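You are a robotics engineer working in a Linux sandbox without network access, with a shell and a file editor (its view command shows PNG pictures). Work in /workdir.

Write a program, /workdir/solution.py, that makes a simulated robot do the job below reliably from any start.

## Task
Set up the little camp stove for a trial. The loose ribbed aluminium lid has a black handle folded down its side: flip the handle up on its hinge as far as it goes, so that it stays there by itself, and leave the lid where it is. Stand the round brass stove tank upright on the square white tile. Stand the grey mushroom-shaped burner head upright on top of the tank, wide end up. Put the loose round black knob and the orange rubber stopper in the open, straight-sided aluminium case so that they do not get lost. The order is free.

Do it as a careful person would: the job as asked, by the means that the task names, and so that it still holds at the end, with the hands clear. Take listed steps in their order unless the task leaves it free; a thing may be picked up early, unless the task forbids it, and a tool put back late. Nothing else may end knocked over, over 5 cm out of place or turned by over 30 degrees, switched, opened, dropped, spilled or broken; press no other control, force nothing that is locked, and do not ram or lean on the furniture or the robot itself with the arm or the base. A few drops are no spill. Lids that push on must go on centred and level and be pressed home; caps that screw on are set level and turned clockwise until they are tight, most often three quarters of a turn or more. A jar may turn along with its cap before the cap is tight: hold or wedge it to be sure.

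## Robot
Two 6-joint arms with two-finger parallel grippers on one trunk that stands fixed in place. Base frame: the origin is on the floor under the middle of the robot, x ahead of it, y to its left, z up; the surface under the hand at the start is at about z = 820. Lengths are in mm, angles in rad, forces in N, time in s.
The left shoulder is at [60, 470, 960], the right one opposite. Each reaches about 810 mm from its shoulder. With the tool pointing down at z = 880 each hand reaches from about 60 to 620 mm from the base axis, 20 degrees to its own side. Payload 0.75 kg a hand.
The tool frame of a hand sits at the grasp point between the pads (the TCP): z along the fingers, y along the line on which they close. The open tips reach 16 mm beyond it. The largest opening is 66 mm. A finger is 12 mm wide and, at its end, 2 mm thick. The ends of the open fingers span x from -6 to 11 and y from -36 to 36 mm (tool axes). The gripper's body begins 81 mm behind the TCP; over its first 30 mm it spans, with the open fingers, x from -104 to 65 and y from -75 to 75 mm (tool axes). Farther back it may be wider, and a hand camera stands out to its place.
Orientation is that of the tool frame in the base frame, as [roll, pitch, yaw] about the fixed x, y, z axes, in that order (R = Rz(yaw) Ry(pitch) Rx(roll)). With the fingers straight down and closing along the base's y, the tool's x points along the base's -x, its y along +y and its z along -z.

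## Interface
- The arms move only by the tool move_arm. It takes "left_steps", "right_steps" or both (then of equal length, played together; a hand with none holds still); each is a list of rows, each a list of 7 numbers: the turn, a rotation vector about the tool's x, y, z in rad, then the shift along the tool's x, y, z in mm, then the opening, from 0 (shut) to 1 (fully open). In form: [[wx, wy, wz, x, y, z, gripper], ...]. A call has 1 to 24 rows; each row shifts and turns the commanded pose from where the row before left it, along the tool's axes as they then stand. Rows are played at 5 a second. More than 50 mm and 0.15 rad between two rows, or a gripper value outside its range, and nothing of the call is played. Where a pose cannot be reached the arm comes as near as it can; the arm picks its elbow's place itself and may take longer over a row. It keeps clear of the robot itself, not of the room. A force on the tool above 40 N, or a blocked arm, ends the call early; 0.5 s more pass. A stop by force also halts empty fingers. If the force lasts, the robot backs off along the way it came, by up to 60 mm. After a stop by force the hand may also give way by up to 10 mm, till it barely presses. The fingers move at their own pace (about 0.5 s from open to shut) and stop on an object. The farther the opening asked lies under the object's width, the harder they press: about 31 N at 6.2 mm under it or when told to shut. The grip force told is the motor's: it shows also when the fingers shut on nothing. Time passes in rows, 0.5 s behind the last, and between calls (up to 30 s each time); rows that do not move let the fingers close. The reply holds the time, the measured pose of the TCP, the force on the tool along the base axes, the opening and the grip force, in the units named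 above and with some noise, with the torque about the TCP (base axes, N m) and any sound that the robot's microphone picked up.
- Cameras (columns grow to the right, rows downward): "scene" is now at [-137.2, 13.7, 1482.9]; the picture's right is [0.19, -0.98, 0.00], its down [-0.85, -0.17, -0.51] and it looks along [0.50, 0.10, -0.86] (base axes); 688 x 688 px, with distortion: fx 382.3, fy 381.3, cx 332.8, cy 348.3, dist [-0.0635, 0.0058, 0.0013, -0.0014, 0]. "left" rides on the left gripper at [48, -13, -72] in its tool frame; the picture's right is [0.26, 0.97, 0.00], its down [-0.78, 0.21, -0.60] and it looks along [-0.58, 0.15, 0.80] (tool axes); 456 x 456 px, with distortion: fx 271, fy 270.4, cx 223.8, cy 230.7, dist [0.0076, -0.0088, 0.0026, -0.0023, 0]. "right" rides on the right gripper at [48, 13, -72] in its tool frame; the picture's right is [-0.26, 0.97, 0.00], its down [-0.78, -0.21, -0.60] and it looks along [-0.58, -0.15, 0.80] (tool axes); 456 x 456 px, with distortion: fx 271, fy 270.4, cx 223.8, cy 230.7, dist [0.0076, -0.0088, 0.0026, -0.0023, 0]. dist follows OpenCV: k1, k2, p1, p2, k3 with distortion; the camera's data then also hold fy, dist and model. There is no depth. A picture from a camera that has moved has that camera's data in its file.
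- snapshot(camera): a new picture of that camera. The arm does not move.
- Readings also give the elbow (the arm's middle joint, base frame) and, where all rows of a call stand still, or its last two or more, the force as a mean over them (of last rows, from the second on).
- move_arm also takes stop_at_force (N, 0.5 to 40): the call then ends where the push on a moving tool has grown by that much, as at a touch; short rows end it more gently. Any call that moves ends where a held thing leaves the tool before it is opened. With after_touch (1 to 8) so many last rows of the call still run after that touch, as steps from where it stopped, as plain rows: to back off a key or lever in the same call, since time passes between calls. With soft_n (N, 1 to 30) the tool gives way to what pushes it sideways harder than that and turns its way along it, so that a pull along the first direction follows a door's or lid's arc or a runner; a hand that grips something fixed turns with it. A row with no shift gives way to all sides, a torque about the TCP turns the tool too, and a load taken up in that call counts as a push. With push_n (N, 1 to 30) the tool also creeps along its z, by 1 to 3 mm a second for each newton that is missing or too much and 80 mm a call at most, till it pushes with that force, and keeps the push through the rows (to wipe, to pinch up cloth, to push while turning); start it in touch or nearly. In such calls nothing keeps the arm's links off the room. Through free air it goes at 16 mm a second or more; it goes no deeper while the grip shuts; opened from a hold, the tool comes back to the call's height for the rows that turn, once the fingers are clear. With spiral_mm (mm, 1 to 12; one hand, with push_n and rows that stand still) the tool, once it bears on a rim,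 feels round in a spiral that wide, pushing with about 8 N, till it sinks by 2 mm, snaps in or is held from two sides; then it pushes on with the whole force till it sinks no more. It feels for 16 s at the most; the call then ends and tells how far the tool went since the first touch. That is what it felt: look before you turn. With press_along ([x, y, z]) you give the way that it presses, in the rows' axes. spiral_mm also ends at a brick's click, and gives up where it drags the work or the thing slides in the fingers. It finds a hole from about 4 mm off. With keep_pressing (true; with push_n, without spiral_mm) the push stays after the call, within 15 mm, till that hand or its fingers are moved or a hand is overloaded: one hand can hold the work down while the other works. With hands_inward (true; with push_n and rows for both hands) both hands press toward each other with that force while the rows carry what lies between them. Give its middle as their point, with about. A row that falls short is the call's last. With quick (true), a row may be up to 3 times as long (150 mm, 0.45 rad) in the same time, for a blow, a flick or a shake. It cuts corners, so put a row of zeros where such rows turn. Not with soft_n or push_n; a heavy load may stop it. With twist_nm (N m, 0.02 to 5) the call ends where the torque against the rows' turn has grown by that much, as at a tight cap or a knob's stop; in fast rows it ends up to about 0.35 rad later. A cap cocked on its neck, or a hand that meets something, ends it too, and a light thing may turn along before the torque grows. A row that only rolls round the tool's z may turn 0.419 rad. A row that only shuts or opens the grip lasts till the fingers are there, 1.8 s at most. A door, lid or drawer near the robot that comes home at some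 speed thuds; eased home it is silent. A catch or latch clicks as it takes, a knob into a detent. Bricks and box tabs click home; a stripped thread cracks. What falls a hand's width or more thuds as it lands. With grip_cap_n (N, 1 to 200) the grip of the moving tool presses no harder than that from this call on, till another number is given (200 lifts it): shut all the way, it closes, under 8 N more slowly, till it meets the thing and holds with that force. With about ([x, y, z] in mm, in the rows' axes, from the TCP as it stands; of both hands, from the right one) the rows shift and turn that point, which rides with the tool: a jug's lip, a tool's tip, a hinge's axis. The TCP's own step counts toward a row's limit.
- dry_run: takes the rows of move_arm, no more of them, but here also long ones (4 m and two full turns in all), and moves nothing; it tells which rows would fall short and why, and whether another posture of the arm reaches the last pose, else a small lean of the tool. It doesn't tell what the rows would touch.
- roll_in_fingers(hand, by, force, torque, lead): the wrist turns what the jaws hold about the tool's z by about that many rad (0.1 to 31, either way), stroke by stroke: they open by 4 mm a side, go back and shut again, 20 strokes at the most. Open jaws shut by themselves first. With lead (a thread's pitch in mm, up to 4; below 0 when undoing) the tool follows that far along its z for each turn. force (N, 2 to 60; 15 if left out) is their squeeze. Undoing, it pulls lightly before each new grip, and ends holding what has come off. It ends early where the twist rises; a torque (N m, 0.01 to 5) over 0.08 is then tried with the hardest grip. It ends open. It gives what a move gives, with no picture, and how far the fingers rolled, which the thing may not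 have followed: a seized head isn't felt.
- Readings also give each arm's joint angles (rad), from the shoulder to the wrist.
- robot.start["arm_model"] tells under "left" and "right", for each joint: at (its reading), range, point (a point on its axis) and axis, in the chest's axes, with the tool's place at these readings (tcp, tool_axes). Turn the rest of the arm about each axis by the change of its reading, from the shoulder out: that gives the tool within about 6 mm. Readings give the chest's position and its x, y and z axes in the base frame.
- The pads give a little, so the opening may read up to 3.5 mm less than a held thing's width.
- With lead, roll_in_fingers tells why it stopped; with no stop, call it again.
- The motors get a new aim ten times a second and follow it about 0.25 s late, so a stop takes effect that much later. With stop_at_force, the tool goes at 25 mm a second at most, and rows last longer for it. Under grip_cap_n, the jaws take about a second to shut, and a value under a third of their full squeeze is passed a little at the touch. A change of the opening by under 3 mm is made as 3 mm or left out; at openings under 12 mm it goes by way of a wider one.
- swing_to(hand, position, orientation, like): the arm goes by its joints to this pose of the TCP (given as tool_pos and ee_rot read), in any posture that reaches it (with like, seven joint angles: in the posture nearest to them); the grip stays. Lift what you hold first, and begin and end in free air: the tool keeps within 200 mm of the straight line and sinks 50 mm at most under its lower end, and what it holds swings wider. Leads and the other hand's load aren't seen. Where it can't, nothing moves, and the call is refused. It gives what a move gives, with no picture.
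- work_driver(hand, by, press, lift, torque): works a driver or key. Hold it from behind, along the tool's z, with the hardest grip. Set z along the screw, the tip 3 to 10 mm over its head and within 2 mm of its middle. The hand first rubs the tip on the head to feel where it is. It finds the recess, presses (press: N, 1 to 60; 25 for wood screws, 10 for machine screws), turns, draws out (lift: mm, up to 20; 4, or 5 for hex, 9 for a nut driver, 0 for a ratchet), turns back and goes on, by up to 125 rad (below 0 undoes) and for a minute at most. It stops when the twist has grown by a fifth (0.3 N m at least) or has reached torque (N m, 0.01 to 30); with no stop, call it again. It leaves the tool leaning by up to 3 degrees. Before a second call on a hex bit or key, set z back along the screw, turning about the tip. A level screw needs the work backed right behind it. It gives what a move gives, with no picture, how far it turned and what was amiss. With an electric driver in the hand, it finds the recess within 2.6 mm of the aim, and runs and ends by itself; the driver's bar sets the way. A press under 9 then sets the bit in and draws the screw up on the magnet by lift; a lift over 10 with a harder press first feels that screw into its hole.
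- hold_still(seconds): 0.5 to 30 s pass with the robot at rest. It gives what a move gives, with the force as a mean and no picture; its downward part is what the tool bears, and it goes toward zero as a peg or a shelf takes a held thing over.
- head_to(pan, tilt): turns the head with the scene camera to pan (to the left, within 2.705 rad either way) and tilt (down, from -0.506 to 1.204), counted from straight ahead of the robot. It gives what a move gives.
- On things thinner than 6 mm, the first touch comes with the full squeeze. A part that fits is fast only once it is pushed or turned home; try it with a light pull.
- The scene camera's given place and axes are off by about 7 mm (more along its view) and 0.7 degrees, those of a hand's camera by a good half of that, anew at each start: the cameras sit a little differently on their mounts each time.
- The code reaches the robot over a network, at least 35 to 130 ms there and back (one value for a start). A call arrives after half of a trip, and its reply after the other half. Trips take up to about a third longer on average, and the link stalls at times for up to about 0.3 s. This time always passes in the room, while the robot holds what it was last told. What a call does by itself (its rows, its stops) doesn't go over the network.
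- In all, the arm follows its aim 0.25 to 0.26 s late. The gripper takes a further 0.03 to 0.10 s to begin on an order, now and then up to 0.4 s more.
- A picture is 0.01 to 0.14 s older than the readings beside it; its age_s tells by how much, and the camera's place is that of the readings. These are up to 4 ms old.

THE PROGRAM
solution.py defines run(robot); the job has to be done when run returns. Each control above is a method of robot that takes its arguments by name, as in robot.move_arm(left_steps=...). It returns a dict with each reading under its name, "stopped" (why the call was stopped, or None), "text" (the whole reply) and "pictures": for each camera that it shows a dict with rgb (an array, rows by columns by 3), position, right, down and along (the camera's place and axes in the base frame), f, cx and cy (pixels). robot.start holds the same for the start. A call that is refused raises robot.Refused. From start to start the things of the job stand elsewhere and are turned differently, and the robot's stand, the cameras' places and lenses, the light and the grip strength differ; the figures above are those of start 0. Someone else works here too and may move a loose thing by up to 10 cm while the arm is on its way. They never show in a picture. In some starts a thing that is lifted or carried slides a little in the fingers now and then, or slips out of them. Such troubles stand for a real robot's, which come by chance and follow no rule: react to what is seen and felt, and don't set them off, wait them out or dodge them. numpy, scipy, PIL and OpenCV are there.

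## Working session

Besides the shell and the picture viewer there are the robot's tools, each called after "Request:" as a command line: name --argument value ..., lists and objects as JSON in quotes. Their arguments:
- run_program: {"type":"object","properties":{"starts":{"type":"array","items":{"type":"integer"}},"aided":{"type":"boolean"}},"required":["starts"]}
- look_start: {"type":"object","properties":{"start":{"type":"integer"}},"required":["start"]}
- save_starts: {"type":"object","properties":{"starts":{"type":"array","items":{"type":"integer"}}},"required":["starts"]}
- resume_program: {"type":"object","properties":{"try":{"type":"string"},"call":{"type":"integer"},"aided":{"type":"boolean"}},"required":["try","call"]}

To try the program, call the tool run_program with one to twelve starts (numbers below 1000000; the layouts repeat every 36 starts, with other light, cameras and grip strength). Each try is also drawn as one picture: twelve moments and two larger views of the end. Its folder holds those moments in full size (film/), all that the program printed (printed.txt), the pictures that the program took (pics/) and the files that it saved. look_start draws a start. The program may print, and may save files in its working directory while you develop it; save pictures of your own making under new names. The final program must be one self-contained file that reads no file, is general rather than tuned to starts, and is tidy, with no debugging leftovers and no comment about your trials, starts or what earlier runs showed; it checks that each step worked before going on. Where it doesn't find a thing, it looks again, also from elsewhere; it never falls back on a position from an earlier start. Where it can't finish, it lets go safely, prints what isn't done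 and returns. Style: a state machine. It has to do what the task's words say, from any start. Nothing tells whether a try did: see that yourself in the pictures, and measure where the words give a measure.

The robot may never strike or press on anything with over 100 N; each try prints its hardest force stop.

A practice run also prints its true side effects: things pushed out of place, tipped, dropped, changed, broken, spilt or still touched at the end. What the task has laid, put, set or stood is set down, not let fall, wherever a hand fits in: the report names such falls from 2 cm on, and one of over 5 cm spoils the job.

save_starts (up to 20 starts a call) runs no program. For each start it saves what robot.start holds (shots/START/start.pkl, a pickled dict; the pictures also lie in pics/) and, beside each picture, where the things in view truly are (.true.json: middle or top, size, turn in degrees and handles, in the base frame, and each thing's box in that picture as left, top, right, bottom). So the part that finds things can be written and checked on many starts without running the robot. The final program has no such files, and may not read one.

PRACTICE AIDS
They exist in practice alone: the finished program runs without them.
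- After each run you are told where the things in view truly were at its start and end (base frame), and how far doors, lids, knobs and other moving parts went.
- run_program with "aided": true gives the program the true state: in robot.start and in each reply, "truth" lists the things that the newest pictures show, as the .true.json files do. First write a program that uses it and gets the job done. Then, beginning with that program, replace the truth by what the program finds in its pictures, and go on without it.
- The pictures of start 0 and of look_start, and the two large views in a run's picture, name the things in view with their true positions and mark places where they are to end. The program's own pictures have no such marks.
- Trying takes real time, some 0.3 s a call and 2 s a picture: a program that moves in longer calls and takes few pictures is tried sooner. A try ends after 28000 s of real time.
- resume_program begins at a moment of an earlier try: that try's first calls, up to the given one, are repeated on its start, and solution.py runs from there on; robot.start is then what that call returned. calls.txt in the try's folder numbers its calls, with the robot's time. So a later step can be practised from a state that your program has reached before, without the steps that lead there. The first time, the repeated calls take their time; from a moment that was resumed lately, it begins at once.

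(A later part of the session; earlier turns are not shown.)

Request:
run_program --starts '[2,3,5,11,13,17,25,27,28,32]' --aided true

```text
start 2: the program ran to its end; ended at 612 s after 363 calls; force stops 0; side effects: ribbed tin handle was not taken as far as it goes; picture: runs/013_start2/film.png
truly, at the start (base frame, mm): stove case handle middle [388.0, -112.0, 860.0], turned to -0.0 degrees (shut 0.0, open 90.0); stove knob middle [306.0, -125.0, 829.0], turned -38.0 degrees; ribbed stove case middle [440.0, 85.0, 857.0], turned -55.0 degrees; rubber stopper middle [322.0, 152.0, 833.0], turned -174.0 degrees; small brass stove tank middle [301.0, 30.0, 853.0], turned 28.0 degrees; glue drip tile middle [493.0, 252.0, 823.0], turned -94.0 degrees; stove burner head middle [302.0, 312.0, 845.0], turned 133.0 degrees; ribbed stove case cover middle [440.0, -100.0, 849.0], turned -90.0 degrees; filler cap middle [613.0, 397.0, 968.0], turned -90.0 degrees; looped generator tube middle [680.0, 396.0, 1069.0], turned -90.0 degrees; fuel valve wheel middle [704.0, 324.0, 989.0], turned to 0.0 degrees (shut 0.0, open 180.0); brass hand pump middle [580.0, 70.0, 830.0], turned 90.0 degrees; lantern mantle middle [701.0, 381.0, 1088.0], turned -90.0 degrees; lantern bail middle [720.0, 358.0, 1003.0], turned to -0.0 degrees (shut 0.0, open 160.0); lantern mantle middle [701.0, 424.0, 1089.0], turned -90.0 degrees; pump plunger middle [580.0, 0.0, 830.0], slid to 0.0 (shut 0.0, open 90.0)
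truly, at the end (base frame, mm): stove case handle middle [364.0, -117.0, 853.0], turned to 41.7 degrees (shut 0.0, open 90.0); stove knob middle [439.0, 67.0, 833.0], turned -23.0 degrees; ribbed stove case middle [440.0, 84.0, 857.0], turned -55.0 degrees; rubber stopper middle [453.0, 104.0, 837.0], turned -164.0 degrees; small brass stove tank middle [494.0, 249.0, 859.0], turned -57.0 degrees; glue drip tile middle [493.0, 252.0, 823.0], turned -94.0 degrees; stove burner head middle [495.0, 248.0, 917.0], turned 21.0 degrees; wire brush middle [500.0, -320.0, 840.0], turned -82.0 degrees; filler cap middle [613.0, 397.0, 968.0], turned -90.0 degrees; ribbed stove case cover middle [440.0, -100.0, 849.0], turned -90.0 degrees; looped generator tube middle [680.0, 396.0, 1069.0], turned -90.0 degrees
truly, parts that move: stove case handle turns from 0 (shut) to 90 (open) degrees: -0 at the start, -0 to 41.7 on the way, 41.7 at the end; fuel valve wheel turns from 0 (shut) to 180 (open) degrees: 0 at the start, 0 to 0 on the way, 0 at the end; lantern bail turns from 0 (shut) to 160 (open) degrees: -0 at the start, -0 to -0 on the way, -0 at the end; pump plunger slides from 0 (shut) to 90 (open) mm: 0 at the start, 0 to 0 on the way, 0 at the end; lighter trigger slides from 0 (shut) to 9 (open) mm: -0 at the start, -0 to -0 on the way, -0 at the end
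approach: something has moved
pinch: the fingers have not closed on the handle
pinch: the fingers have not closed on the handle
pinch: the fingers have not closed on the handle
pinch: the fingers have not closed on the handle
pinch: the fingers have not closed on the handle
pinch: the fingers have not closed on the handle
pinch: the fingers have not closed on the handle
not done: the lid's handle is not seen at its stop
calls 363 t 612.2 real 711 cpu 96

start 3: the program ran to its end; ended at 417 s after 236 calls; force stops 0; side effects: none; picture: runs/013_start3/film.png
truly, at the start (base frame, mm): stove case handle middle [388.0, -112.0, 860.0], turned to -0.0 degrees (shut 0.0, open 90.0); stove knob middle [321.0, -109.0, 829.0], turned 150.0 degrees; ribbed stove case middle [444.0, 93.0, 857.0], turned -173.0 degrees; rubber stopper middle [351.0, 89.0, 833.0], turned 102.0 degrees; small brass stove tank middle [320.0, -22.0, 853.0], turned -59.0 degrees; glue drip tile middle [390.0, 365.0, 823.0], turned -18.0 degrees; stove burner head middle [367.0, 190.0, 845.0], turned 86.0 degrees; ribbed stove case cover middle [440.0, -100.0, 849.0], turned -90.0 degrees; brass hand pump middle [580.0, 70.0, 830.0], turned 90.0 degrees; filler cap middle [613.0, 397.0, 968.0], turned -90.0 degrees; pump plunger middle [580.0, 0.0, 830.0], slid to 0.0 (shut 0.0, open 90.0); wire brush middle [500.0, -320.0, 840.0], turned -82.0 degrees; fuel valve wheel middle [704.0, 324.0, 989.0], turned to 0.0 degrees (shut 0.0, open 180.0); looped generator tube middle [680.0, 396.0, 1069.0], turned -90.0 degrees; lantern mantle middle [701.0, 381.0, 1088.0], turned -90.0 degrees; lighter trigger middle [624.0, -9.0, 829.0], slid to -0.0 (shut 0.0, open 9.0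)
truly, at the end (base frame, mm): stove case handle middle [355.0, -117.0, 828.0], turned to 90.0 degrees (shut 0.0, open 90.0); stove knob middle [452.0, 92.0, 833.0], turned -85.0 degrees; ribbed stove case middle [442.0, 92.0, 857.0], turned -174.0 degrees; rubber stopper middle [450.0, 93.0, 855.0], turned 71.0 degrees; small brass stove tank middle [391.0, 365.0, 859.0], turned -14.0 degrees; glue drip tile middle [390.0, 365.0, 823.0], turned -18.0 degrees; stove burner head middle [392.0, 364.0, 917.0], turned 110.0 degrees; wire brush middle [500.0, -320.0, 840.0], turned -82.0 degrees; filler cap middle [613.0, 397.0, 968.0], turned -90.0 degrees; ribbed stove case cover middle [445.0, -96.0, 849.0], turned -90.0 degrees; looped generator tube middle [680.0, 396.0, 1069.0], turned -90.0 degrees
truly, parts that move: stove case handle turns from 0 (shut) to 90 (open) degrees: -0 at the start, -0 to 90 on the way, 90 at the end; pump plunger slides from 0 (shut) to 90 (open) mm: 0 at the start, 0 to 0 on the way, 0 at the end; fuel valve wheel turns from 0 (shut) to 180 (open) degrees: 0 at the start, 0 to 0 on the way, 0 at the end; lighter trigger slides from 0 (shut) to 9 (open) mm: -0 at the start, -0 to -0 on the way, -0 at the end; lantern bail turns from 0 (shut) to 160 (open) degrees: -0 at the start, -0 to -0 on the way, -0 at the end; generator jam nut turns from 0 (shut) to 1440 (open) degrees: 0 at the start, 0 to 0 on the way, 0 at the end
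approach: the head is not seen
view_handle: the handle is not seen
view_handle: the handle is not seen
calls 236 t 417.1 real 483 cpu 62

start 5: the program ran to its end; ended at 366 s after 221 calls; force stops 0; side effects: none; picture: runs/013_start5/film.png
truly, at the start (base frame, mm): stove case handle middle [338.0, -162.0, 860.0], turned to -0.0 degrees (shut 0.0, open 90.0); stove knob middle [285.0, -178.0, 829.0], turned -115.0 degrees; ribbed stove case middle [427.0, 11.0, 857.0], turned 155.0 degrees; rubber stopper middle [235.0, 16.0, 833.0], turned 82.0 degrees; small brass stove tank middle [270.0, -99.0, 853.0], turned -152.0 degrees; glue drip tile middle [318.0, 292.0, 823.0], turned -67.0 degrees; stove burner head middle [404.0, 145.0, 845.0], turned 90.0 degrees; ribbed stove case cover middle [390.0, -150.0, 849.0], turned -90.0 degrees; brass hand pump middle [530.0, 20.0, 830.0], turned 90.0 degrees; pump plunger middle [530.0, -50.0, 830.0], slid to 0.0 (shut 0.0, open 90.0); wire brush middle [450.0, -370.0, 840.0], turned -82.0 degrees; lighter trigger middle [574.0, -59.0, 829.0], slid to -0.0 (shut 0.0, open 9.0); filler cap middle [563.0, 347.0, 968.0], turned -90.0 degrees; long gas lighter middle [586.0, -83.0, 829.0], turned -90.0 degrees; fuel valve wheel middle [654.0, 274.0, 989.0], turned to 0.0 degrees (shut 0.0, open 180.0); looped generator tube middle [630.0, 346.0, 1069.0], turned -90.0 degrees
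truly, at the end (base frame, mm): stove case handle middle [301.0, -166.0, 828.0], turned to 90.0 degrees (shut 0.0, open 90.0); stove knob middle [438.0, 19.0, 833.0], turned -93.0 degrees; ribbed stove case middle [426.0, 11.0, 857.0], turned 156.0 degrees; rubber stopper middle [431.0, -15.0, 837.0], turned 62.0 degrees; small brass stove tank middle [320.0, 291.0, 859.0], turned -134.0 degrees; glue drip tile middle [318.0, 291.0, 823.0], turned -67.0 degrees; stove burner head middle [321.0, 291.0, 917.0], turned 99.0 degrees; wire brush middle [450.0, -370.0, 840.0], turned -82.0 degrees; filler cap middle [563.0, 347.0, 968.0], turned -90.0 degrees; ribbed stove case cover middle [393.0, -150.0, 849.0], turned -93.0 degrees; looped generator tube middle [630.0, 346.0, 1069.0], turned -90.0 degrees; lantern mantle middle [651.0, 374.0, 1089.0], turned -90.0 degrees; lantern mantle middle [651.0, 331.0, 1088.0], turned -90.0 degrees; pressure lantern middle [640.0, 350.0, 1052.0], turned -90.0 degrees; fuel valve wheel middle [654.0, 274.0, 989.0], turned to 0.0 degrees (shut 0.0, open 180.0); lantern bail middle [670.0, 308.0, 1003.0], turned to -0.0 degrees (shut 0.0, open 160.0)
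truly, parts that move: stove case handle turns from 0 (shut) to 90 (open) degrees: -0 at the start, -0 to 90 on the way, 90 at the end; pump plunger slides from 0 (shut) to 90 (open) mm: 0 at the start, 0 to 0 on the way, 0 at the end; lighter trigger slides from 0 (shut) to 9 (open) mm: -0 at the start, -0 to -0 on the way, -0 at the end; fuel valve wheel turns from 0 (shut) to 180 (open) degrees: 0 at the start, 0 to 0 on the way, 0 at the end; generator jam nut turns from 0 (shut) to 1440 (open) degrees: 0 at the start, 0 to 0 on the way, 0 at the end; lantern bail turns from 0 (shut) to 160 (open) degrees: -0 at the start, -0 to -0 on the way, -0 at the end
approach: something has moved
calls 221 t 366.3 real 461 cpu 54

start 11: the program ran to its end; ended at 379 s after 230 calls; force stops 0; side effects: none; picture: runs/013_start11/film.png
truly, at the start (base frame, mm): stove case handle middle [388.0, -211.0, 860.0], turned to -0.0 degrees (shut 0.0, open 90.0); stove knob middle [310.0, -221.0, 829.0], turned 173.0 degrees; ribbed stove case middle [464.0, 50.0, 857.0], turned -119.0 degrees; rubber stopper middle [298.0, -25.0, 833.0], turned 98.0 degrees; small brass stove tank middle [328.0, -103.0, 853.0], turned -31.0 degrees; glue drip tile middle [403.0, 300.0, 823.0], turned -75.0 degrees; stove burner head middle [353.0, 125.0, 845.0], turned -84.0 degrees; ribbed stove case cover middle [440.0, -200.0, 849.0], turned -90.0 degrees; pump plunger middle [580.0, -100.0, 830.0], slid to 0.0 (shut 0.0, open 90.0); brass hand pump middle [580.0, -30.0, 830.0], turned 90.0 degrees; lighter trigger middle [624.0, -109.0, 829.0], slid to -0.0 (shut 0.0, open 9.0); wire brush middle [500.0, -420.0, 840.0], turned -82.0 degrees; long gas lighter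 middle [636.0, -133.0, 829.0], turned -90.0 degrees
truly, at the end (base frame, mm): stove case handle middle [351.0, -218.0, 828.0], turned to 90.0 degrees (shut 0.0, open 90.0); stove knob middle [474.0, 46.0, 833.0], turned 91.0 degrees; ribbed stove case middle [465.0, 50.0, 857.0], turned -120.0 degrees; rubber stopper middle [473.0, 45.0, 855.0], turned 106.0 degrees; small brass stove tank middle [404.0, 300.0, 859.0], turned 8.0 degrees; glue drip tile middle [403.0, 300.0, 823.0], turned -75.0 degrees; stove burner head middle [406.0, 298.0, 917.0], turned -61.0 degrees; wire brush middle [500.0, -420.0, 840.0], turned -82.0 degrees; ribbed stove case cover middle [442.0, -201.0, 849.0], turned -92.0 degrees; filler cap middle [613.0, 297.0, 968.0], turned -90.0 degrees
truly, parts that move: stove case handle turns from 0 (shut) to 90 (open) degrees: -0 at the start, -0 to 90 on the way, 90 at the end; pump plunger slides from 0 (shut) to 90 (open) mm: 0 at the start, 0 to 0 on the way, 0 at the end; lighter trigger slides from 0 (shut) to 9 (open) mm: -0 at the start, -0 to -0 on the way, -0 at the end; fuel valve wheel turns from 0 (shut) to 180 (open) degrees: 0 at the start, 0 to 0 on the way, 0 at the end; lantern bail turns from 0 (shut) to 160 (open) degrees: -0 at the start, -0 to -0 on the way, -0 at the end; generator jam nut turns from 0 (shut) to 1440 (open) degrees: 0 at the start, 0 to 0 on the way, 0 at the end
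calls 230 t 378.6 real 462 cpu 55

start 13: the program ran to its end; ended at 404 s after 253 calls; force stops 0; side effects: none; picture: runs/013_start13/film.png
truly, at the start (base frame, mm): stove case handle middle [388.0, -211.0, 860.0], turned to -0.0 degrees (shut 0.0, open 90.0); stove knob middle [324.0, -213.0, 829.0], turned -87.0 degrees; ribbed stove case middle [476.0, 47.0, 857.0], turned 14.0 degrees; rubber stopper middle [366.0, -18.0, 833.0], turned 70.0 degrees; small brass stove tank middle [335.0, -115.0, 853.0], turned 88.0 degrees; glue drip tile middle [403.0, 276.0, 823.0], turned 100.0 degrees; stove burner head middle [300.0, 35.0, 845.0], turned -79.0 degrees; ribbed stove case cover middle [440.0, -200.0, 849.0], turned -90.0 degrees; wire brush middle [500.0, -420.0, 840.0], turned -82.0 degrees; pump plunger middle [580.0, -100.0, 830.0], slid to 0.0 (shut 0.0, open 90.0); brass hand pump middle [580.0, -30.0, 830.0], turned 90.0 degrees; lighter trigger middle [624.0, -109.0, 829.0], slid to -0.0 (shut 0.0, open 9.0); long gas lighter middle [636.0, -133.0, 829.0], turned -90.0 degrees; filler cap middle [613.0, 297.0, 968.0], turned -90.0 degrees
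truly, at the end (base frame, mm): stove case handle middle [354.0, -218.0, 831.0], turned to 86.0 degrees (shut 0.0, open 90.0); stove knob middle [488.0, 40.0, 842.0], turned -8.0 degrees; ribbed stove case middle [474.0, 47.0, 857.0], turned 15.0 degrees; rubber stopper middle [503.0, 61.0, 837.0], turned 25.0 degrees; small brass stove tank middle [403.0, 275.0, 859.0], turned 122.0 degrees; glue drip tile middle [403.0, 276.0, 823.0], turned 100.0 degrees; stove burner head middle [403.0, 274.0, 917.0], turned -48.0 degrees; wire brush middle [500.0, -420.0, 840.0], turned -82.0 degrees; ribbed stove case cover middle [445.0, -200.0, 849.0], turned -91.0 degrees; filler cap middle [613.0, 297.0, 968.0], turned -90.0 degrees
truly, parts that move: stove case handle turns from 0 (shut) to 90 (open) degrees: -0 at the start, -0 to 90 on the way, 86 at the end; pump plunger slides from 0 (shut) to 90 (open) mm: 0 at the start, 0 to 0 on the way, 0 at the end; lighter trigger slides from 0 (shut) to 9 (open) mm: -0 at the start, -0 to -0 on the way, -0 at the end; fuel valve wheel turns from 0 (shut) to 180 (open) degrees: 0 at the start, 0 to 0 on the way, 0 at the end; lantern bail turns from 0 (shut) to 160 (open) degrees: -0 at the start, -0 to -0 on the way, -0 at the end; generator jam nut turns from 0 (shut) to 1440 (open) degrees: 0 at the start, 0 to 0 on the way, 0 at the end
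approach: something has moved
view_handle: the handle is not seen
calls 253 t 403.8 real 479 cpu 59

start 17: the program ran to its end; ended at 525 s after 327 calls; force stops 0; side effects: ribbed tin handle was not taken as far as it goes; picture: runs/013_start17/film.png
truly, at the start (base frame, mm): stove case handle middle [388.0, -111.0, 860.0], turned to -0.0 degrees (shut 0.0, open 90.0); stove knob middle [308.0, -106.0, 829.0], turned 23.0 degrees; ribbed stove case middle [471.0, 41.0, 857.0], turned -20.0 degrees; rubber stopper middle [330.0, 146.0, 833.0], turned -104.0 degrees; small brass stove tank middle [306.0, 22.0, 853.0], turned -19.0 degrees; glue drip tile middle [359.0, 328.0, 823.0], turned -127.0 degrees; stove burner head middle [394.0, 169.0, 845.0], turned -54.0 degrees; ribbed stove case cover middle [440.0, -100.0, 849.0], turned -90.0 degrees; brass hand pump middle [580.0, 70.0, 830.0], turned 90.0 degrees; filler cap middle [613.0, 397.0, 968.0], turned -90.0 degrees; pump plunger middle [580.0, 0.0, 830.0], slid to 0.0 (shut 0.0, open 90.0); fuel valve wheel middle [704.0, 324.0, 989.0], turned to 0.0 degrees (shut 0.0, open 180.0); looped generator tube middle [680.0, 396.0, 1069.0], turned -90.0 degrees; wire brush middle [500.0, -320.0, 840.0], turned -82.0 degrees; lantern mantle middle [701.0, 381.0, 1088.0], turned -90.0 degrees
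truly, at the end (base frame, mm): stove case handle middle [365.0, -116.0, 853.0], turned to 43.3 degrees (shut 0.0, open 90.0); stove knob middle [483.0, 36.0, 833.0], turned 79.0 degrees; ribbed stove case middle [471.0, 41.0, 857.0], turned -20.0 degrees; rubber stopper middle [482.0, 36.0, 855.0], turned -141.0 degrees; small brass stove tank middle [360.0, 326.0, 859.0], turned 17.0 degrees; glue drip tile middle [359.0, 328.0, 823.0], turned -127.0 degrees; stove burner head middle [360.0, 325.0, 917.0], turned -44.0 degrees; wire brush middle [500.0, -320.0, 840.0], turned -82.0 degrees; filler cap middle [613.0, 397.0, 968.0], turned -90.0 degrees; ribbed stove case cover middle [442.0, -102.0, 849.0], turned -92.0 degrees; looped generator tube middle [680.0, 396.0, 1069.0], turned -90.0 degrees
truly, parts that move: stove case handle turns from 0 (shut) to 90 (open) degrees: -0 at the start, -0 to 43.3 on the way, 43.3 at the end; pump plunger slides from 0 (shut) to 90 (open) mm: 0 at the start, 0 to 0 on the way, 0 at the end; fuel valve wheel turns from 0 (shut) to 180 (open) degrees: 0 at the start, 0 to 0 on the way, 0 at the end; lighter trigger slides from 0 (shut) to 9 (open) mm: -0 at the start, -0 to -0 on the way, -0 at the end; lantern bail turns from 0 (shut) to 160 (open) degrees: -0 at the start, -0 to -0 on the way, -0 at the end
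view_handle: the handle is not seen
pinch: the fingers have not closed on the handle
pinch: the fingers have not closed on the handle
pinch: the fingers have not closed on the handle
pinch: the fingers have not closed on the handle
pinch: the fingers have not closed on the handle
pinch: the fingers have not closed on the handle
not done: the lid's handle is not seen at its stop
calls 327 t 525.4 real 612 cpu 96

start 25: the program ran to its end; ended at 390 s after 234 calls; force stops 0; side effects: none; picture: runs/013_start25/film.png
truly, at the start (base frame, mm): stove case handle middle [388.0, -162.0, 860.0], turned to -0.0 degrees (shut 0.0, open 90.0); stove knob middle [336.0, -199.0, 829.0], turned -8.0 degrees; ribbed stove case middle [442.0, 30.0, 857.0], turned -11.0 degrees; rubber stopper middle [291.0, 22.0, 833.0], turned 127.0 degrees; small brass stove tank middle [318.0, -81.0, 853.0], turned 142.0 degrees; glue drip tile middle [348.0, 283.0, 823.0], turned 6.0 degrees; stove burner head middle [428.0, 172.0, 845.0], turned -73.0 degrees; ribbed stove case cover middle [440.0, -150.0, 849.0], turned -90.0 degrees; brass hand pump middle [580.0, 20.0, 830.0], turned 90.0 degrees; pump plunger middle [580.0, -50.0, 830.0], slid to 0.0 (shut 0.0, open 90.0); filler cap middle [613.0, 347.0, 968.0], turned -90.0 degrees; lighter trigger middle [624.0, -59.0, 829.0], slid to -0.0 (shut 0.0, open 9.0)
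truly, at the end (base frame, mm): stove case handle middle [354.0, -162.0, 828.0], turned to 90.0 degrees (shut 0.0, open 90.0); stove knob middle [456.0, 19.0, 833.0], turned -179.0 degrees; ribbed stove case middle [442.0, 30.0, 857.0], turned -11.0 degrees; rubber stopper middle [455.0, 56.0, 837.0], turned 109.0 degrees; small brass stove tank middle [348.0, 282.0, 859.0], turned 141.0 degrees; glue drip tile middle [348.0, 283.0, 823.0], turned 6.0 degrees; stove burner head middle [348.0, 282.0, 917.0], turned -52.0 degrees; wire brush middle [500.0, -370.0, 840.0], turned -82.0 degrees; filler cap middle [613.0, 347.0, 968.0], turned -90.0 degrees; ribbed stove case cover middle [445.0, -144.0, 849.0], turned -92.0 degrees
truly, parts that move: stove case handle turns from 0 (shut) to 90 (open) degrees: -0 at the start, -0 to 90 on the way, 90 at the end; pump plunger slides from 0 (shut) to 90 (open) mm: 0 at the start, 0 to 0 on the way, 0 at the end; lighter trigger slides from 0 (shut) to 9 (open) mm: -0 at the start, -0 to -0 on the way, -0 at the end; fuel valve wheel turns from 0 (shut) to 180 (open) degrees: 0 at the start, 0 to 0 on the way, 0 at the end; lantern bail turns from 0 (shut) to 160 (open) degrees: -0 at the start, -0 to -0 on the way, -0 at the end; generator jam nut turns from 0 (shut) to 1440 (open) degrees: 0 at the start, 0 to 0 on the way, 0 at the end
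approach: the tank has moved
calls 234 t 389.9 real 474 cpu 59

start 27: the program ran to its end; ended at 442 s after 278 calls; force stops 0; side effects: none; picture: runs/013_start27/film.png
truly, at the start (base frame, mm): stove case handle middle [388.0, -112.0, 860.0], turned to -0.0 degrees (shut 0.0, open 90.0); stove knob middle [312.0, -123.0, 829.0], turned -177.0 degrees; ribbed stove case middle [467.0, 65.0, 857.0], turned 175.0 degrees; rubber stopper middle [324.0, 93.0, 833.0], turned -16.0 degrees; small brass stove tank middle [331.0, -11.0, 853.0], turned -95.0 degrees; glue drip tile middle [380.0, 300.0, 823.0], turned -142.0 degrees; stove burner head middle [324.0, 191.0, 845.0], turned 133.0 degrees; ribbed stove case cover middle [440.0, -100.0, 849.0], turned -90.0 degrees; wire brush middle [500.0, -320.0, 840.0], turned -82.0 degrees; brass hand pump middle [580.0, 70.0, 830.0], turned 90.0 degrees; pump plunger middle [580.0, 0.0, 830.0], slid to 0.0 (shut 0.0, open 90.0)
truly, at the end (base frame, mm): stove case handle middle [363.0, -121.0, 828.0], turned to 90.0 degrees (shut 0.0, open 90.0); ribbed stove case middle [467.0, 65.0, 857.0], turned 175.0 degrees; rubber stopper middle [477.0, 65.0, 855.0], turned -15.0 degrees; small brass stove tank middle [381.0, 299.0, 859.0], turned -62.0 degrees; glue drip tile middle [380.0, 300.0, 823.0], turned -142.0 degrees; stove burner head middle [383.0, 299.0, 917.0], turned 152.0 degrees; wire brush middle [500.0, -320.0, 840.0], turned -82.0 degrees; filler cap middle [613.0, 397.0, 968.0], turned -90.0 degrees; ribbed stove case cover middle [451.0, -91.0, 849.0], turned -84.0 degrees
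truly, parts that move: stove case handle turns from 0 (shut) to 90 (open) degrees: -0 at the start, -0 to 90 on the way, 90 at the end; pump plunger slides from 0 (shut) to 90 (open) mm: 0 at the start, 0 to 0 on the way, 0 at the end; lighter trigger slides from 0 (shut) to 9 (open) mm: -0 at the start, -0 to -0 on the way, -0 at the end; fuel valve wheel turns from 0 (shut) to 180 (open) degrees: 0 at the start, 0 to 0 on the way, 0 at the end; lantern bail turns from 0 (shut) to 160 (open) degrees: -0 at the start, -0 to -0 on the way, -0 at the end
pinch: the fingers have not closed on the handle
calls 278 t 442.1 real 534 cpu 63

start 28: the program ran to its end; ended at 326 s after 201 calls; force stops 0; side effects: none; picture: runs/013_start28/film.png
truly, at the start (base frame, mm): stove case handle middle [388.0, -161.0, 860.0], turned to -0.0 degrees (shut 0.0, open 90.0); stove knob middle [321.0, -159.0, 829.0], turned 38.0 degrees; ribbed stove case middle [451.0, 78.0, 857.0], turned -162.0 degrees; rubber stopper middle [342.0, 19.0, 833.0], turned -109.0 degrees; small brass stove tank middle [327.0, -64.0, 853.0], turned -30.0 degrees; glue drip tile middle [359.0, 345.0, 823.0], turned -31.0 degrees; stove burner head middle [311.0, 168.0, 845.0], turned 79.0 degrees; ribbed stove case cover middle [440.0, -150.0, 849.0], turned -90.0 degrees; brass hand pump middle [580.0, 20.0, 830.0], turned 90.0 degrees; pump plunger middle [580.0, -50.0, 830.0], slid to 0.0 (shut 0.0, open 90.0); lighter trigger middle [624.0, -59.0, 829.0], slid to -0.0 (shut 0.0, open 9.0); filler cap middle [613.0, 347.0, 968.0], turned -90.0 degrees; long gas lighter middle [636.0, -83.0, 829.0], turned -90.0 degrees
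truly, at the end (base frame, mm): stove case handle middle [361.0, -170.0, 828.0], turned to 90.0 degrees (shut 0.0, open 90.0); stove knob middle [467.0, 74.0, 833.0], turned 59.0 degrees; ribbed stove case middle [450.0, 79.0, 857.0], turned -162.0 degrees; small brass stove tank middle [358.0, 346.0, 859.0], turned 11.0 degrees; glue drip tile middle [359.0, 345.0, 823.0], turned -31.0 degrees; stove burner head middle [358.0, 346.0, 917.0], turned 107.0 degrees; wire brush middle [500.0, -370.0, 840.0], turned -82.0 degrees; filler cap middle [613.0, 347.0, 968.0], turned -90.0 degrees; ribbed stove case cover middle [450.0, -142.0, 849.0], turned -85.0 degrees
truly, parts that move: stove case handle turns from 0 (shut) to 90 (open) degrees: -0 at the start, -0 to 90 on the way, 90 at the end; pump plunger slides from 0 (shut) to 90 (open) mm: 0 at the start, 0 to 0 on the way, 0 at the end; lighter trigger slides from 0 (shut) to 9 (open) mm: -0 at the start, -0 to -0 on the way, -0 at the end; fuel valve wheel turns from 0 (shut) to 180 (open) degrees: 0 at the start, 0 to 0 on the way, 0 at the end; lantern bail turns from 0 (shut) to 160 (open) degrees: -0 at the start, -0 to -0 on the way, -0 at the end; generator jam nut turns from 0 (shut) to 1440 (open) degrees: 0 at the start, 0 to 0 on the way, 0 at the end
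calls 201 t 325.9 real 428 cpu 49

start 32: the program ran to its end; ended at 317 s after 187 calls; force stops 0; side effects: none; picture: runs/013_start32/film.png
truly, at the start (base frame, mm): stove case handle middle [338.0, -161.0, 860.0], turned to -0.0 degrees (shut 0.0, open 90.0); stove knob middle [273.0, -154.0, 829.0], turned 138.0 degrees; ribbed stove case middle [433.0, 17.0, 857.0], turned -62.0 degrees; rubber stopper middle [272.0, 36.0, 833.0], turned -114.0 degrees; small brass stove tank middle [265.0, -60.0, 853.0], turned 90.0 degrees; glue drip tile middle [295.0, 248.0, 823.0], turned 180.0 degrees; stove burner head middle [320.0, 137.0, 845.0], turned 71.0 degrees; ribbed stove case cover middle [390.0, -150.0, 849.0], turned -90.0 degrees; brass hand pump middle [530.0, 20.0, 830.0], turned 90.0 degrees; pump plunger middle [530.0, -50.0, 830.0], slid to 0.0 (shut 0.0, open 90.0); lighter trigger middle [574.0, -59.0, 829.0], slid to -0.0 (shut 0.0, open 9.0); long gas lighter middle [586.0, -83.0, 829.0], turned -90.0 degrees; wire brush middle [450.0, -370.0, 840.0], turned -82.0 degrees; fuel valve wheel middle [654.0, 274.0, 989.0], turned to 0.0 degrees (shut 0.0, open 180.0)
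truly, at the end (base frame, mm): stove case handle middle [304.0, -167.0, 828.0], turned to 90.0 degrees (shut 0.0, open 90.0); stove knob middle [449.0, 8.0, 833.0], turned -157.0 degrees; ribbed stove case middle [432.0, 15.0, 857.0], turned -62.0 degrees; rubber stopper middle [434.0, 43.0, 837.0], turned -128.0 degrees; small brass stove tank middle [297.0, 247.0, 859.0], turned 116.0 degrees; glue drip tile middle [295.0, 248.0, 823.0], turned 180.0 degrees; stove burner head middle [297.0, 246.0, 917.0], turned 80.0 degrees; wire brush middle [450.0, -370.0, 840.0], turned -82.0 degrees; filler cap middle [563.0, 347.0, 968.0], turned -90.0 degrees; ribbed stove case cover middle [395.0, -150.0, 849.0], turned -92.0 degrees; looped generator tube middle [630.0, 346.0, 1069.0], turned -90.0 degrees; lantern mantle middle [651.0, 374.0, 1089.0], turned -90.0 degrees; left mantle holder middle [651.0, 372.0, 1112.0], turned to 0.0 degrees (shut 0.0, open 8.0); lantern mantle middle [651.0, 331.0, 1088.0], turned -90.0 degrees; pressure lantern middle [640.0, 350.0, 1052.0], turned -90.0 degrees; fuel valve wheel middle [654.0, 274.0, 989.0], turned to 0.0 degrees (shut 0.0, open 180.0)
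truly, parts that move: stove case handle turns from 0 (shut) to 90 (open) degrees: -0 at the start, -0 to 90 on the way, 90 at the end; pump plunger slides from 0 (shut) to 90 (open) mm: 0 at the start, 0 to 0 on the way, 0 at the end; lighter trigger slides from 0 (shut) to 9 (open) mm: -0 at the start, -0 to -0 on the way, -0 at the end; fuel valve wheel turns from 0 (shut) to 180 (open) degrees: 0 at the start, 0 to 0 on the way, 0 at the end; lantern bail turns from 0 (shut) to 160 (open) degrees: -0 at the start, -0 to -0 on the way, -0 at the end; generator jam nut turns from 0 (shut) to 1440 (open) degrees: 0 at the start, 0 to 0 on the way, 0 at the end; left mantle holder turns from 0 (shut) to 8 (open) degrees: 0 at the start, 0 to 0 on the way, 0 at the end
calls 187 t 316.4 real 412 cpu 49
```

```bash
cd /workdir/runs && for s in 2 17; do echo "=== $s"; awk '/VIEW_HANDLE/{f=1} f' 013_start$s/log.txt | grep -v '^   est\|^   true' | cut -c1-170 | head -62; done
```

```text
=== 2
#220 t=347.9 cpu=55 VIEW_HANDLE lid
#220 t=347.9 cpu=55 PINCH lid
   plan 17.7 right (np.float64(3.141592653589793), np.float64(-0.05)) 0.73
    #221 r at [ 399.1 -106.5  946.5] miss [0.7 1.5 5. ] ang 1.0 gap 40.0 F [-14.9, -17.1, -5.3]
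    #222 r at [ 399.5 -105.1  950.6] miss [0.3 0.1 0.8] ang 0.5 gap 40.0 F [0.3, 0.1, -7.1]
  #223 look right: li85
    strap True open 0.0 yaw -167.8 score 0.57 true -0.0 -167.3 [440.0, -100.0, 849.0]
    #224 r at [ 398.4 -105.   909.6] miss [-0.2 -0.6 -2. ] ang 0.4 gap 24.0 F [3.0, 3.6, 4.9]
    #225 r at [ 397.2 -104.6  907.3] miss [ 1.  -0.9  0.2] ang 0.5 gap 24.0 F [3.4, 4.2, 6.6]
    #226 r at [ 396.9 -105.6  906.5] miss [1.3 0.1 1. ] ang 0.5 gap 24.0 F [-15.7, -15.9, -2.8]
  #227 look right: li83
    strap True open 0.0 yaw -167.8 score 0.60 true -0.0 -167.3 [440.0, -100.0, 849.0]
    #228 r at [ 398.6 -105.   892.5] miss [-1.1 -0.7 -1. ] ang 0.2 gap 24.0 F [3.2, 3.5, 6.6]
    #229 r at [ 398.3 -105.5  892.2] miss [-0.8 -0.2 -0.7] ang 0.2 gap 24.1 F [15.8, 17.3, 3.7]
    open 0.0 -> 2.8
#230 t=365.7 cpu=57 SWING lid
    #231 r at [ 347.9 -118.3  885.9] miss [-1.2  1.8  4.5] ang 0.6 gap 2.8 F [6.8, 14.1, -3.4]
    open 24.0 -> 23.6
    #233 r at [ 335.3 -120.3  901.5] miss [-0.3 -1.1 -0.9] ang 0.3 gap 23.6 F [7.2, 14.0, -5.1]
    #234 r at [ 318.6 -124.5  921.8] miss [ 1.3  1.  -0.8] ang 0.1 gap 23.6 F [6.9, 13.9, -3.6]
#234 t=373.7 cpu=57 SURVEY lid
    #236 r at [ 238.5 -431.1 1058.8] miss [1.5 1.1 1.2] ang 0.8 gap 66.0 F [1.5, 1.0, -8.2]
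  #237 look scene: ti100 ta97 li93 ca86 st94 kn100 he82
    strap True open 23.5 yaw -141.8 score 0.23 true 41.7 -167.9 [440.0, -100.0, 849.0]
#237 t=380.0 cpu=58 CHOOSE lid
#237 t=380.0 cpu=58 VIEW_HANDLE lid
    #239 r at [ 422.4 -198.2  914.4] miss [-0.4  0.7  1.3] ang 0.6 gap 66.0 F [-14.0, -9.8, -2.3]
  #240 look right: ti100 ta89 li77 ca88 he88
    strap True open 23.6 yaw -124.3 score 0.23 true 41.7 -167.9 [440.0, -100.0, 849.0]
#240 t=388.0 cpu=59 PINCH lid
   plan 17.6 right (np.float64(3.141592653589793), np.float64(0.2)) 0.48
    #241 r at [ 391.6 -161.1  949.5] miss [0.6 0.3 0.7] ang 0.5 gap 40.0 F [0.4, -0.8, -7.2]
  #242 look right: li85 ca100
    strap True open 23.6 yaw -129.5 score 0.31 true 41.7 -167.9 [440.0, -100.0, 849.0]
    #243 r at [ 394.1 -149.1  911.1] miss [-1.5 -1.1 -4. ] ang 0.4 gap 24.0 F [1.6, 1.0, 5.7]
    #244 r at [ 391.8 -150.8  906.1] miss [0.8 0.6 1. ] ang 0.2 gap 24.0 F [4.1, 2.4, 5.8]
    #245 r at [ 391.4 -150.6  905.9] miss [1.2 0.4 1.2] ang 0.1 gap 24.0 F [-9.8, -7.3, 0.2]
  #246 look right: li86
    strap False open 23.6 yaw -129.6 score 0.14 true 41.7 -167.9 [440.0, -100.0, 849.0]
    #247 r at [ 394.9 -147.4  891. ] miss [-0.4 -0.2  0.4] ang 0.2 gap 24.0 F [-1.5, 0.8, 4.8]
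    open 0.0 -> 0.0
   TROUBLE Trouble('the fingers have not closed on the handle')
#248 t=401.8 cpu=61 RECOVER lid
    #250 r at [ 391.  -151.8  914.2] miss [ 0.6  0.9 -0.1] ang 0.2 gap 0.0 F [-0.3, 2.0, -9.8]
    #251 r at [ 384.1 -159.5  958.2] miss [1.2 0.7 0.2] ang 0.4 gap 0.0 F [-0.9, 1.0, -9.1]
#251 t=406.2 cpu=61 SURVEY lid
    #252 r at [ 240.5 -431.7 1060.4] miss [-0.5  1.7 -0.4] ang 0.9 gap 65.6 F [9.0, 2.9, 3.4]
  #253 look scene: ti100 ta97 li91 ca82 st94 kn100 he75
    strap True open 23.2 yaw -141.2 score 0.24 true 41.7 -167.9 [440.0, -100.0, 849.0]
#253 t=410.3 cpu=63 CHOOSE lid
#253 t=410.3 cpu=63 VIEW_HANDLE lid
    #255 r at [ 424.  -200.3  911. ] miss [-0.1  2.4  4.7] ang 1.0 gap 65.6 F [-10.8, -7.6, 0.1]
  #256 look right: ti100 ta88 li76 ca82 he96
    strap True open 24.3 yaw -123.5 score 0.23 true 41.7 -167.9 [440.0, -100.0, 849.0]
#256 t=418.8 cpu=64 PINCH lid
   plan 17.6 right (np.float64(3.141592653589793), np.float64(0.2)) 0.48
    #257 r at [ 393.3 -163.   950.7] miss [-0.3  0.7 -0.6] ang 0.5 gap 39.6 F [-1.4, -2.3, -8.9]
  #258 look right: li84 ca100
    strap True open 24.3 yaw -127.4 score 0.28 true 41.7 -167.9 [440.0, -100.0, 849.0]
    #259 r at [ 394.5 -151.8  908.4] miss [-0.3 -0.6 -1.4] ang 0.5 gap 23.6 F [3.0, 1.9, 6.6]
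    #260 r at [ 393.2 -151.   906.6] miss [ 1.  -1.5  0.3] ang 0.2 gap 23.6 F [1.0, 2.2, 5.9]
    #261 r at [ 392.9 -152.8  905. ] miss [1.3 0.3 2. ] ang 0.4 gap 23.6 F [12.7, 12.6, -0.8]
=== 17
#158 t=239.5 cpu=43 VIEW_HANDLE lid
#158 t=239.5 cpu=43 PINCH lid
   plan 17.7 right (np.float64(3.141592653589793), np.float64(-0.05)) 0.73
    #159 r at [ 400.8 -109.6  941.3] miss [ 0.5  2.6 10.2] ang 1.3 gap 40.1 F [-14.4, -14.7, -3.4]
    #160 r at [ 401.  -106.1  950. ] miss [ 0.3 -0.8  1.5] ang 0.6 gap 40.1 F [3.1, 2.2, -7.0]
  #161 look right: li82
    strap True open 0.0 yaw -168.3 score 0.55 true -0.0 -167.3 [440.0, -100.0, 849.0]
    #162 r at [ 400.7 -104.3  911.5] miss [-0.1 -2.3 -4. ] ang 0.6 gap 24.0 F [2.2, 3.4, 5.3]
    #163 r at [ 400.6 -106.1  907.5] miss [-0.  -0.5  0.1] ang 0.2 gap 24.0 F [1.9, 2.3, 4.9]
  #164 look right: li84
    strap True open 0.0 yaw -168.3 score 0.57 true -0.0 -167.3 [440.0, -100.0, 849.0]
    #165 r at [ 400.1 -107.7  891.4] miss [-0.2  1.   0.2] ang 0.2 gap 24.0 F [3.9, 3.5, 8.3]
    open 0.0 -> 2.6
#166 t=254.6 cpu=44 SWING lid
    #167 r at [ 350.3 -120.1  888. ] miss [-0.7  2.5  2.3] ang 0.5 gap 2.6 F [6.5, 13.2, -5.7]
    open 24.0 -> 23.5
    #169 r at [ 337.6 -122.1  905.6] miss [-0.4 -0.4 -1.2] ang 0.4 gap 23.5 F [6.9, 12.0, -6.1]
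    #170 r at [ 322.5 -126.2  924.6] miss [-0.4  0.9  0.5] ang 0.1 gap 23.5 F [7.6, 12.0, -4.8]
#170 t=262.5 cpu=44 SURVEY lid
    #172 r at [ 238.9 -429.  1061.1] miss [ 1.1 -1.  -1.1] ang 1.1 gap 65.5 F [2.7, 0.8, -7.7]
  #173 look scene: ti100 ta100 li95 ca94 st95 kn100 he90
    strap True open 24.7 yaw -143.0 score 0.27 true 43.3 -169.6 [442.0, -102.0, 849.0]
#173 t=268.7 cpu=47 CHOOSE lid
#173 t=268.7 cpu=47 VIEW_HANDLE lid
    #175 r at [ 428.  -209.3  906.9] miss [-0.8  3.4  5.5] ang 1.2 gap 65.5 F [-12.0, -7.7, -2.2]
  #176 look right: ti97 ta82 li76 ca85 he86
    strap False open 24.7 yaw -143.1 score 0.20 true 43.3 -169.6 [442.0, -102.0, 849.0]
   TROUBLE Trouble('the handle is not seen')
#176 t=277.4 cpu=48 RECOVER lid
    #178 r at [ 429.4 -214.   928.8] miss [0.5 0.3 1.7] ang 0.4 gap 65.5 F [0.5, 1.0, -7.7]
    #179 r at [ 432.2 -222.7  973.6] miss [ 0.7  0.9 -0.6] ang 0.1 gap 65.5 F [-0.5, 1.2, -8.1]
#179 t=282.8 cpu=48 SURVEY lid
    #181 r at [ 237.2 -430.4 1062.4] miss [ 2.8  0.4 -2.4] ang 0.8 gap 65.5 F [8.5, 4.0, 5.7]
  #182 look scene: ti100 ta100 li94 ca94 st95 kn100 he90
    strap True open 22.7 yaw -139.4 score 0.26 true 43.3 -169.6 [442.0, -102.0, 849.0]
#182 t=289.0 cpu=51 CHOOSE lid
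#182 t=289.0 cpu=51 VIEW_HANDLE lid
    #184 r at [ 436.8 -209.7  913.3] miss [-0.7  3.9 -0.8] ang 0.9 gap 65.5 F [-10.0, -7.0, 0.2]
  #185 look right: ti100 ta80 li76 ca82 he85
    strap True open 24.5 yaw -122.2 score 0.26 true 43.3 -169.6 [442.0, -102.0, 849.0]
#185 t=298.4 cpu=52 PINCH lid
   plan 17.6 right (np.float64(3.141592653589793), np.float64(0.2)) 0.48
    #186 r at [ 398.1 -166.6  950.1] miss [ 1.2  1.2 -0. ] ang 0.8 gap 39.6 F [11.4, 8.4, -1.6]
  #187 look right: li87 ca89
    strap False open 24.5 yaw -122.4 score 0.12 true 43.3 -169.6 [442.0, -102.0, 849.0]
    #188 r at [ 404.6 -157.6  907.6] miss [-0.9 -0.3 -0.6] ang 0.4 gap 24.5 F [3.0, 1.4, 6.3]
  #189 look right: li84 ca92
    strap True open 24.5 yaw -128.4 score 0.32 true 43.3 -169.6 [442.0, -102.0, 849.0]
    #190 r at [ 397.9 -154.2  905.7] miss [0.3 0.2 1.3] ang 0.4 gap 24.5 F [10.3, 8.0, -3.5]
    #191 r at [ 397.9 -154.4  906.8] miss [0.3 0.4 0.1] ang 0.2 gap 24.5 F [10.3, 7.5, -4.1]
  #192 look right: li83 ca96
    strap True open 24.5 yaw -136.3 score 0.35 true 43.3 -169.6 [442.0, -102.0, 849.0]
    #193 r at [ 392.1 -148.9  907.4] miss [-0.4  0.9 -0.4] ang 0.2 gap 24.5 F [13.8, 11.5, -1.5]
  #194 look right: li83
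    strap True open 24.5 yaw -141.9 score 0.35 true 43.3 -169.6 [442.0, -102.0, 849.0]
    #195 r at [ 387.8 -143.1  907.1] miss [-0.2 -0.2 -0.2] ang 0.4 gap 24.5 F [-9.7, -11.6, -2.2]
  #196 look right: li82
    strap True open 24.5 yaw -147.2 score 0.34 true 43.3 -169.6 [442.0, -102.0, 849.0]
    #197 r at [ 385.8 -136.7  890.2] miss [0.  0.9 1.1] ang 0.4 gap 24.5 F [-1.8, -3.9, 3.6]
    open 0.0 -> 0.0
   TROUBLE Trouble('the fingers have not closed on the handle')
#198 t=318.1 cpu=56 RECOVER lid
```

```bash
cd /workdir/runs && for s in 3 13 27; do echo "=== $s"; awk '/VIEW_HANDLE/{f=1} f' 013_start$s/log.txt | grep 'strap\|TROUBLE\|look\|open\|SWING\|plan' | cut -c1-150 ; done
```

```text
=== 3
   plan 17.7 right (np.float64(3.141592653589793), np.float64(-0.05)) 0.73
  #188 look right: li91
    strap True open 0.0 yaw -167.5 score 0.54 true -0.0 -167.3 [440.0, -100.0, 849.0]
  #191 look right: li83
    strap True open 0.0 yaw -167.5 score 0.58 true -0.0 -167.3 [440.0, -100.0, 849.0]
    open 0.0 -> 2.9
#194 t=318.6 cpu=49 SWING lid
    open 24.0 -> 23.8
  #200 look scene: ti100 ta97 li94 ca82 st100 kn100 he86
    strap True open 22.4 yaw -138.3 score 0.26 true 46.3 -167.3 [444.0, -97.0, 849.0]
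  #203 look right: li76
    strap False open 22.4 yaw -138.3 score 0.20 true 46.3 -167.3 [444.0, -97.0, 849.0]
   TROUBLE Trouble('the handle is not seen')
  #209 look scene: ti100 ta97 li92 ca85 st96 kn92 he84
    strap True open 22.7 yaw -139.1 score 0.27 true 46.3 -167.3 [444.0, -97.0, 849.0]
  #212 look right: li78
    strap False open 22.7 yaw -139.1 score 0.19 true 46.3 -167.3 [444.0, -97.0, 849.0]
   TROUBLE Trouble('the handle is not seen')
  #218 look scene: ti100 ta97 li92 ca80 st96 kn100 he85
    strap True open 44.6 yaw -167.1 score 0.25 true 46.3 -167.3 [444.0, -97.0, 849.0]
  #220 look right: ti100 ta97 li84 ca91 he94
    strap True open 45.9 yaw -166.2 score 0.51 true 46.3 -167.3 [444.0, -97.0, 849.0]
   plan 3.8 right (np.float64(3.141592653589793), np.float64(-0.3)) 0.85
  #224 look right: li95
    strap True open 45.9 yaw -167.0 score 0.39 true 46.3 -167.3 [444.0, -97.0, 849.0]
  #227 look right: li93
    strap True open 45.9 yaw -167.5 score 0.31 true 46.3 -167.3 [444.0, -97.0, 849.0]
    open 0.0 -> 2.6
#230 t=402.9 cpu=59 SWING lid
    open 24.0 -> 23.5
  #236 look scene: ti100 ta100 li93 ca79 st96 kn100 he86
    strap True open 91.5 yaw -166.4 score 0.53 true 90.0 -167.3 [445.0, -96.0, 849.0]
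=== 13
   plan 17.6 right (np.float64(3.141592653589793), np.float64(-0.05)) 0.73
  #218 look right: li85
    strap True open 0.0 yaw -168.2 score 0.57 true -0.0 -167.3 [440.0, -200.0, 849.0]
  #220 look right: li80
    strap True open 0.0 yaw -168.3 score 0.60 true -0.0 -167.3 [440.0, -200.0, 849.0]
    open 0.0 -> 2.6
#224 t=341.0 cpu=50 SWING lid
    open 24.0 -> 23.7
  #230 look scene: ti100 ta100 li96 ca91 st95 kn89 he92
    strap True open 29.3 yaw 157.3 score 0.25 true 41.3 -167.9 [436.0, -203.0, 849.0]
  #232 look right: li77 ca90
    strap False open 29.3 yaw 157.4 score 0.15 true 41.3 -167.9 [436.0, -203.0, 849.0]
   TROUBLE Trouble('the handle is not seen')
  #237 look scene: ti100 ta100 li97 ca94 st95 kn83 he92
    strap True open 44.3 yaw -160.1 score 0.23 true 41.3 -167.9 [436.0, -203.0, 849.0]
  #239 look right: ti100 ta94 li77 ca73 he87
    strap True open 40.9 yaw -167.8 score 0.51 true 41.3 -167.9 [436.0, -203.0, 849.0]
   plan 5.0 right (np.float64(3.141592653589793), np.float64(-0.3)) 0.94
  #242 look right: li91
    strap True open 40.9 yaw -168.8 score 0.30 true 41.3 -167.9 [436.0, -203.0, 849.0]
  #245 look right: li91
    strap False open 40.9 yaw -168.8 score 0.18 true 41.3 -167.9 [436.0, -203.0, 849.0]
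    open 0.0 -> 2.6
#247 t=390.1 cpu=57 SWING lid
    open 24.0 -> 23.7
  #253 look scene: ti100 ta100 li99 ca92 st95 kn88 he94
    strap True open 86.7 yaw -169.0 score 0.45 true 86.0 -169.0 [445.0, -200.0, 849.0]
=== 27
   plan 17.7 right (np.float64(3.141592653589793), np.float64(-0.05)) 0.73
  #224 look right: li85
    strap True open 0.0 yaw -168.6 score 0.57 true -0.0 -167.3 [440.0, -100.0, 849.0]
  #226 look right: li84
    strap True open 0.0 yaw -168.6 score 0.60 true -0.0 -167.3 [440.0, -100.0, 849.0]
    open 0.0 -> 2.7
#229 t=348.6 cpu=50 SWING lid
    open 24.0 -> 23.5
  #235 look scene: ti100 ta100 li95 ca83 st96 kn100 he83
    strap True open 22.6 yaw -138.6 score 0.23 true 44.8 -167.9 [442.0, -100.0, 849.0]
  #238 look right: ti100 ta94 li82 ca98 he88
    strap True open 25.1 yaw -121.1 score 0.23 true 44.8 -167.9 [442.0, -100.0, 849.0]
   plan 17.6 right (np.float64(3.141592653589793), np.float64(0.2)) 0.48
  #241 look right: li87 ca94
    strap True open 25.1 yaw -128.0 score 0.25 true 44.8 -167.9 [442.0, -100.0, 849.0]
  #244 look right: li85
    strap True open 25.1 yaw -119.5 score 0.27 true 44.8 -167.9 [442.0, -100.0, 849.0]
  #248 look right: li84
    strap True open 25.1 yaw -111.1 score 0.28 true 44.8 -167.9 [442.0, -100.0, 849.0]
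  #250 look right: li82 ca97
    strap True open 25.1 yaw -102.9 score 0.28 true 44.8 -167.9 [442.0, -100.0, 849.0]
  #252 look right: li80 ca98
    strap True open 25.1 yaw -94.6 score 0.32 true 44.8 -167.9 [442.0, -100.0, 849.0]
    open 0.0 -> 0.0
   TROUBLE Trouble('the fingers have not closed on the handle')
  #259 look scene: ti100 ta100 li92 ca84 st96 kn100 he89
    strap True open 59.7 yaw -170.5 score 0.25 true 44.8 -167.9 [442.0, -100.0, 849.0]
  #261 look right: ti100 ta92 li90 ca88 he92
    strap True open 44.8 yaw -167.8 score 0.51 true 44.8 -167.9 [442.0, -100.0, 849.0]
   plan 4.1 right (np.float64(3.141592653589793), np.float64(-0.3)) 0.87
  #263 look right: li97
    strap True open 44.8 yaw -169.0 score 0.32 true 44.8 -167.9 [442.0, -100.0, 849.0]
  #267 look right: li90
    strap False open 44.8 yaw -169.0 score 0.21 true 44.8 -167.9 [442.0, -100.0, 849.0]
    open 0.0 -> 2.7
#271 t=426.9 cpu=61 SWING lid
    open 24.0 -> 23.5
  #278 look scene: ti100 ta100 li47 ca80 st92 kn100 he86
    strap True open 85.1 yaw -166.4 score 0.50 true 90.0 -161.4 [451.0, -91.0, 849.0]
```

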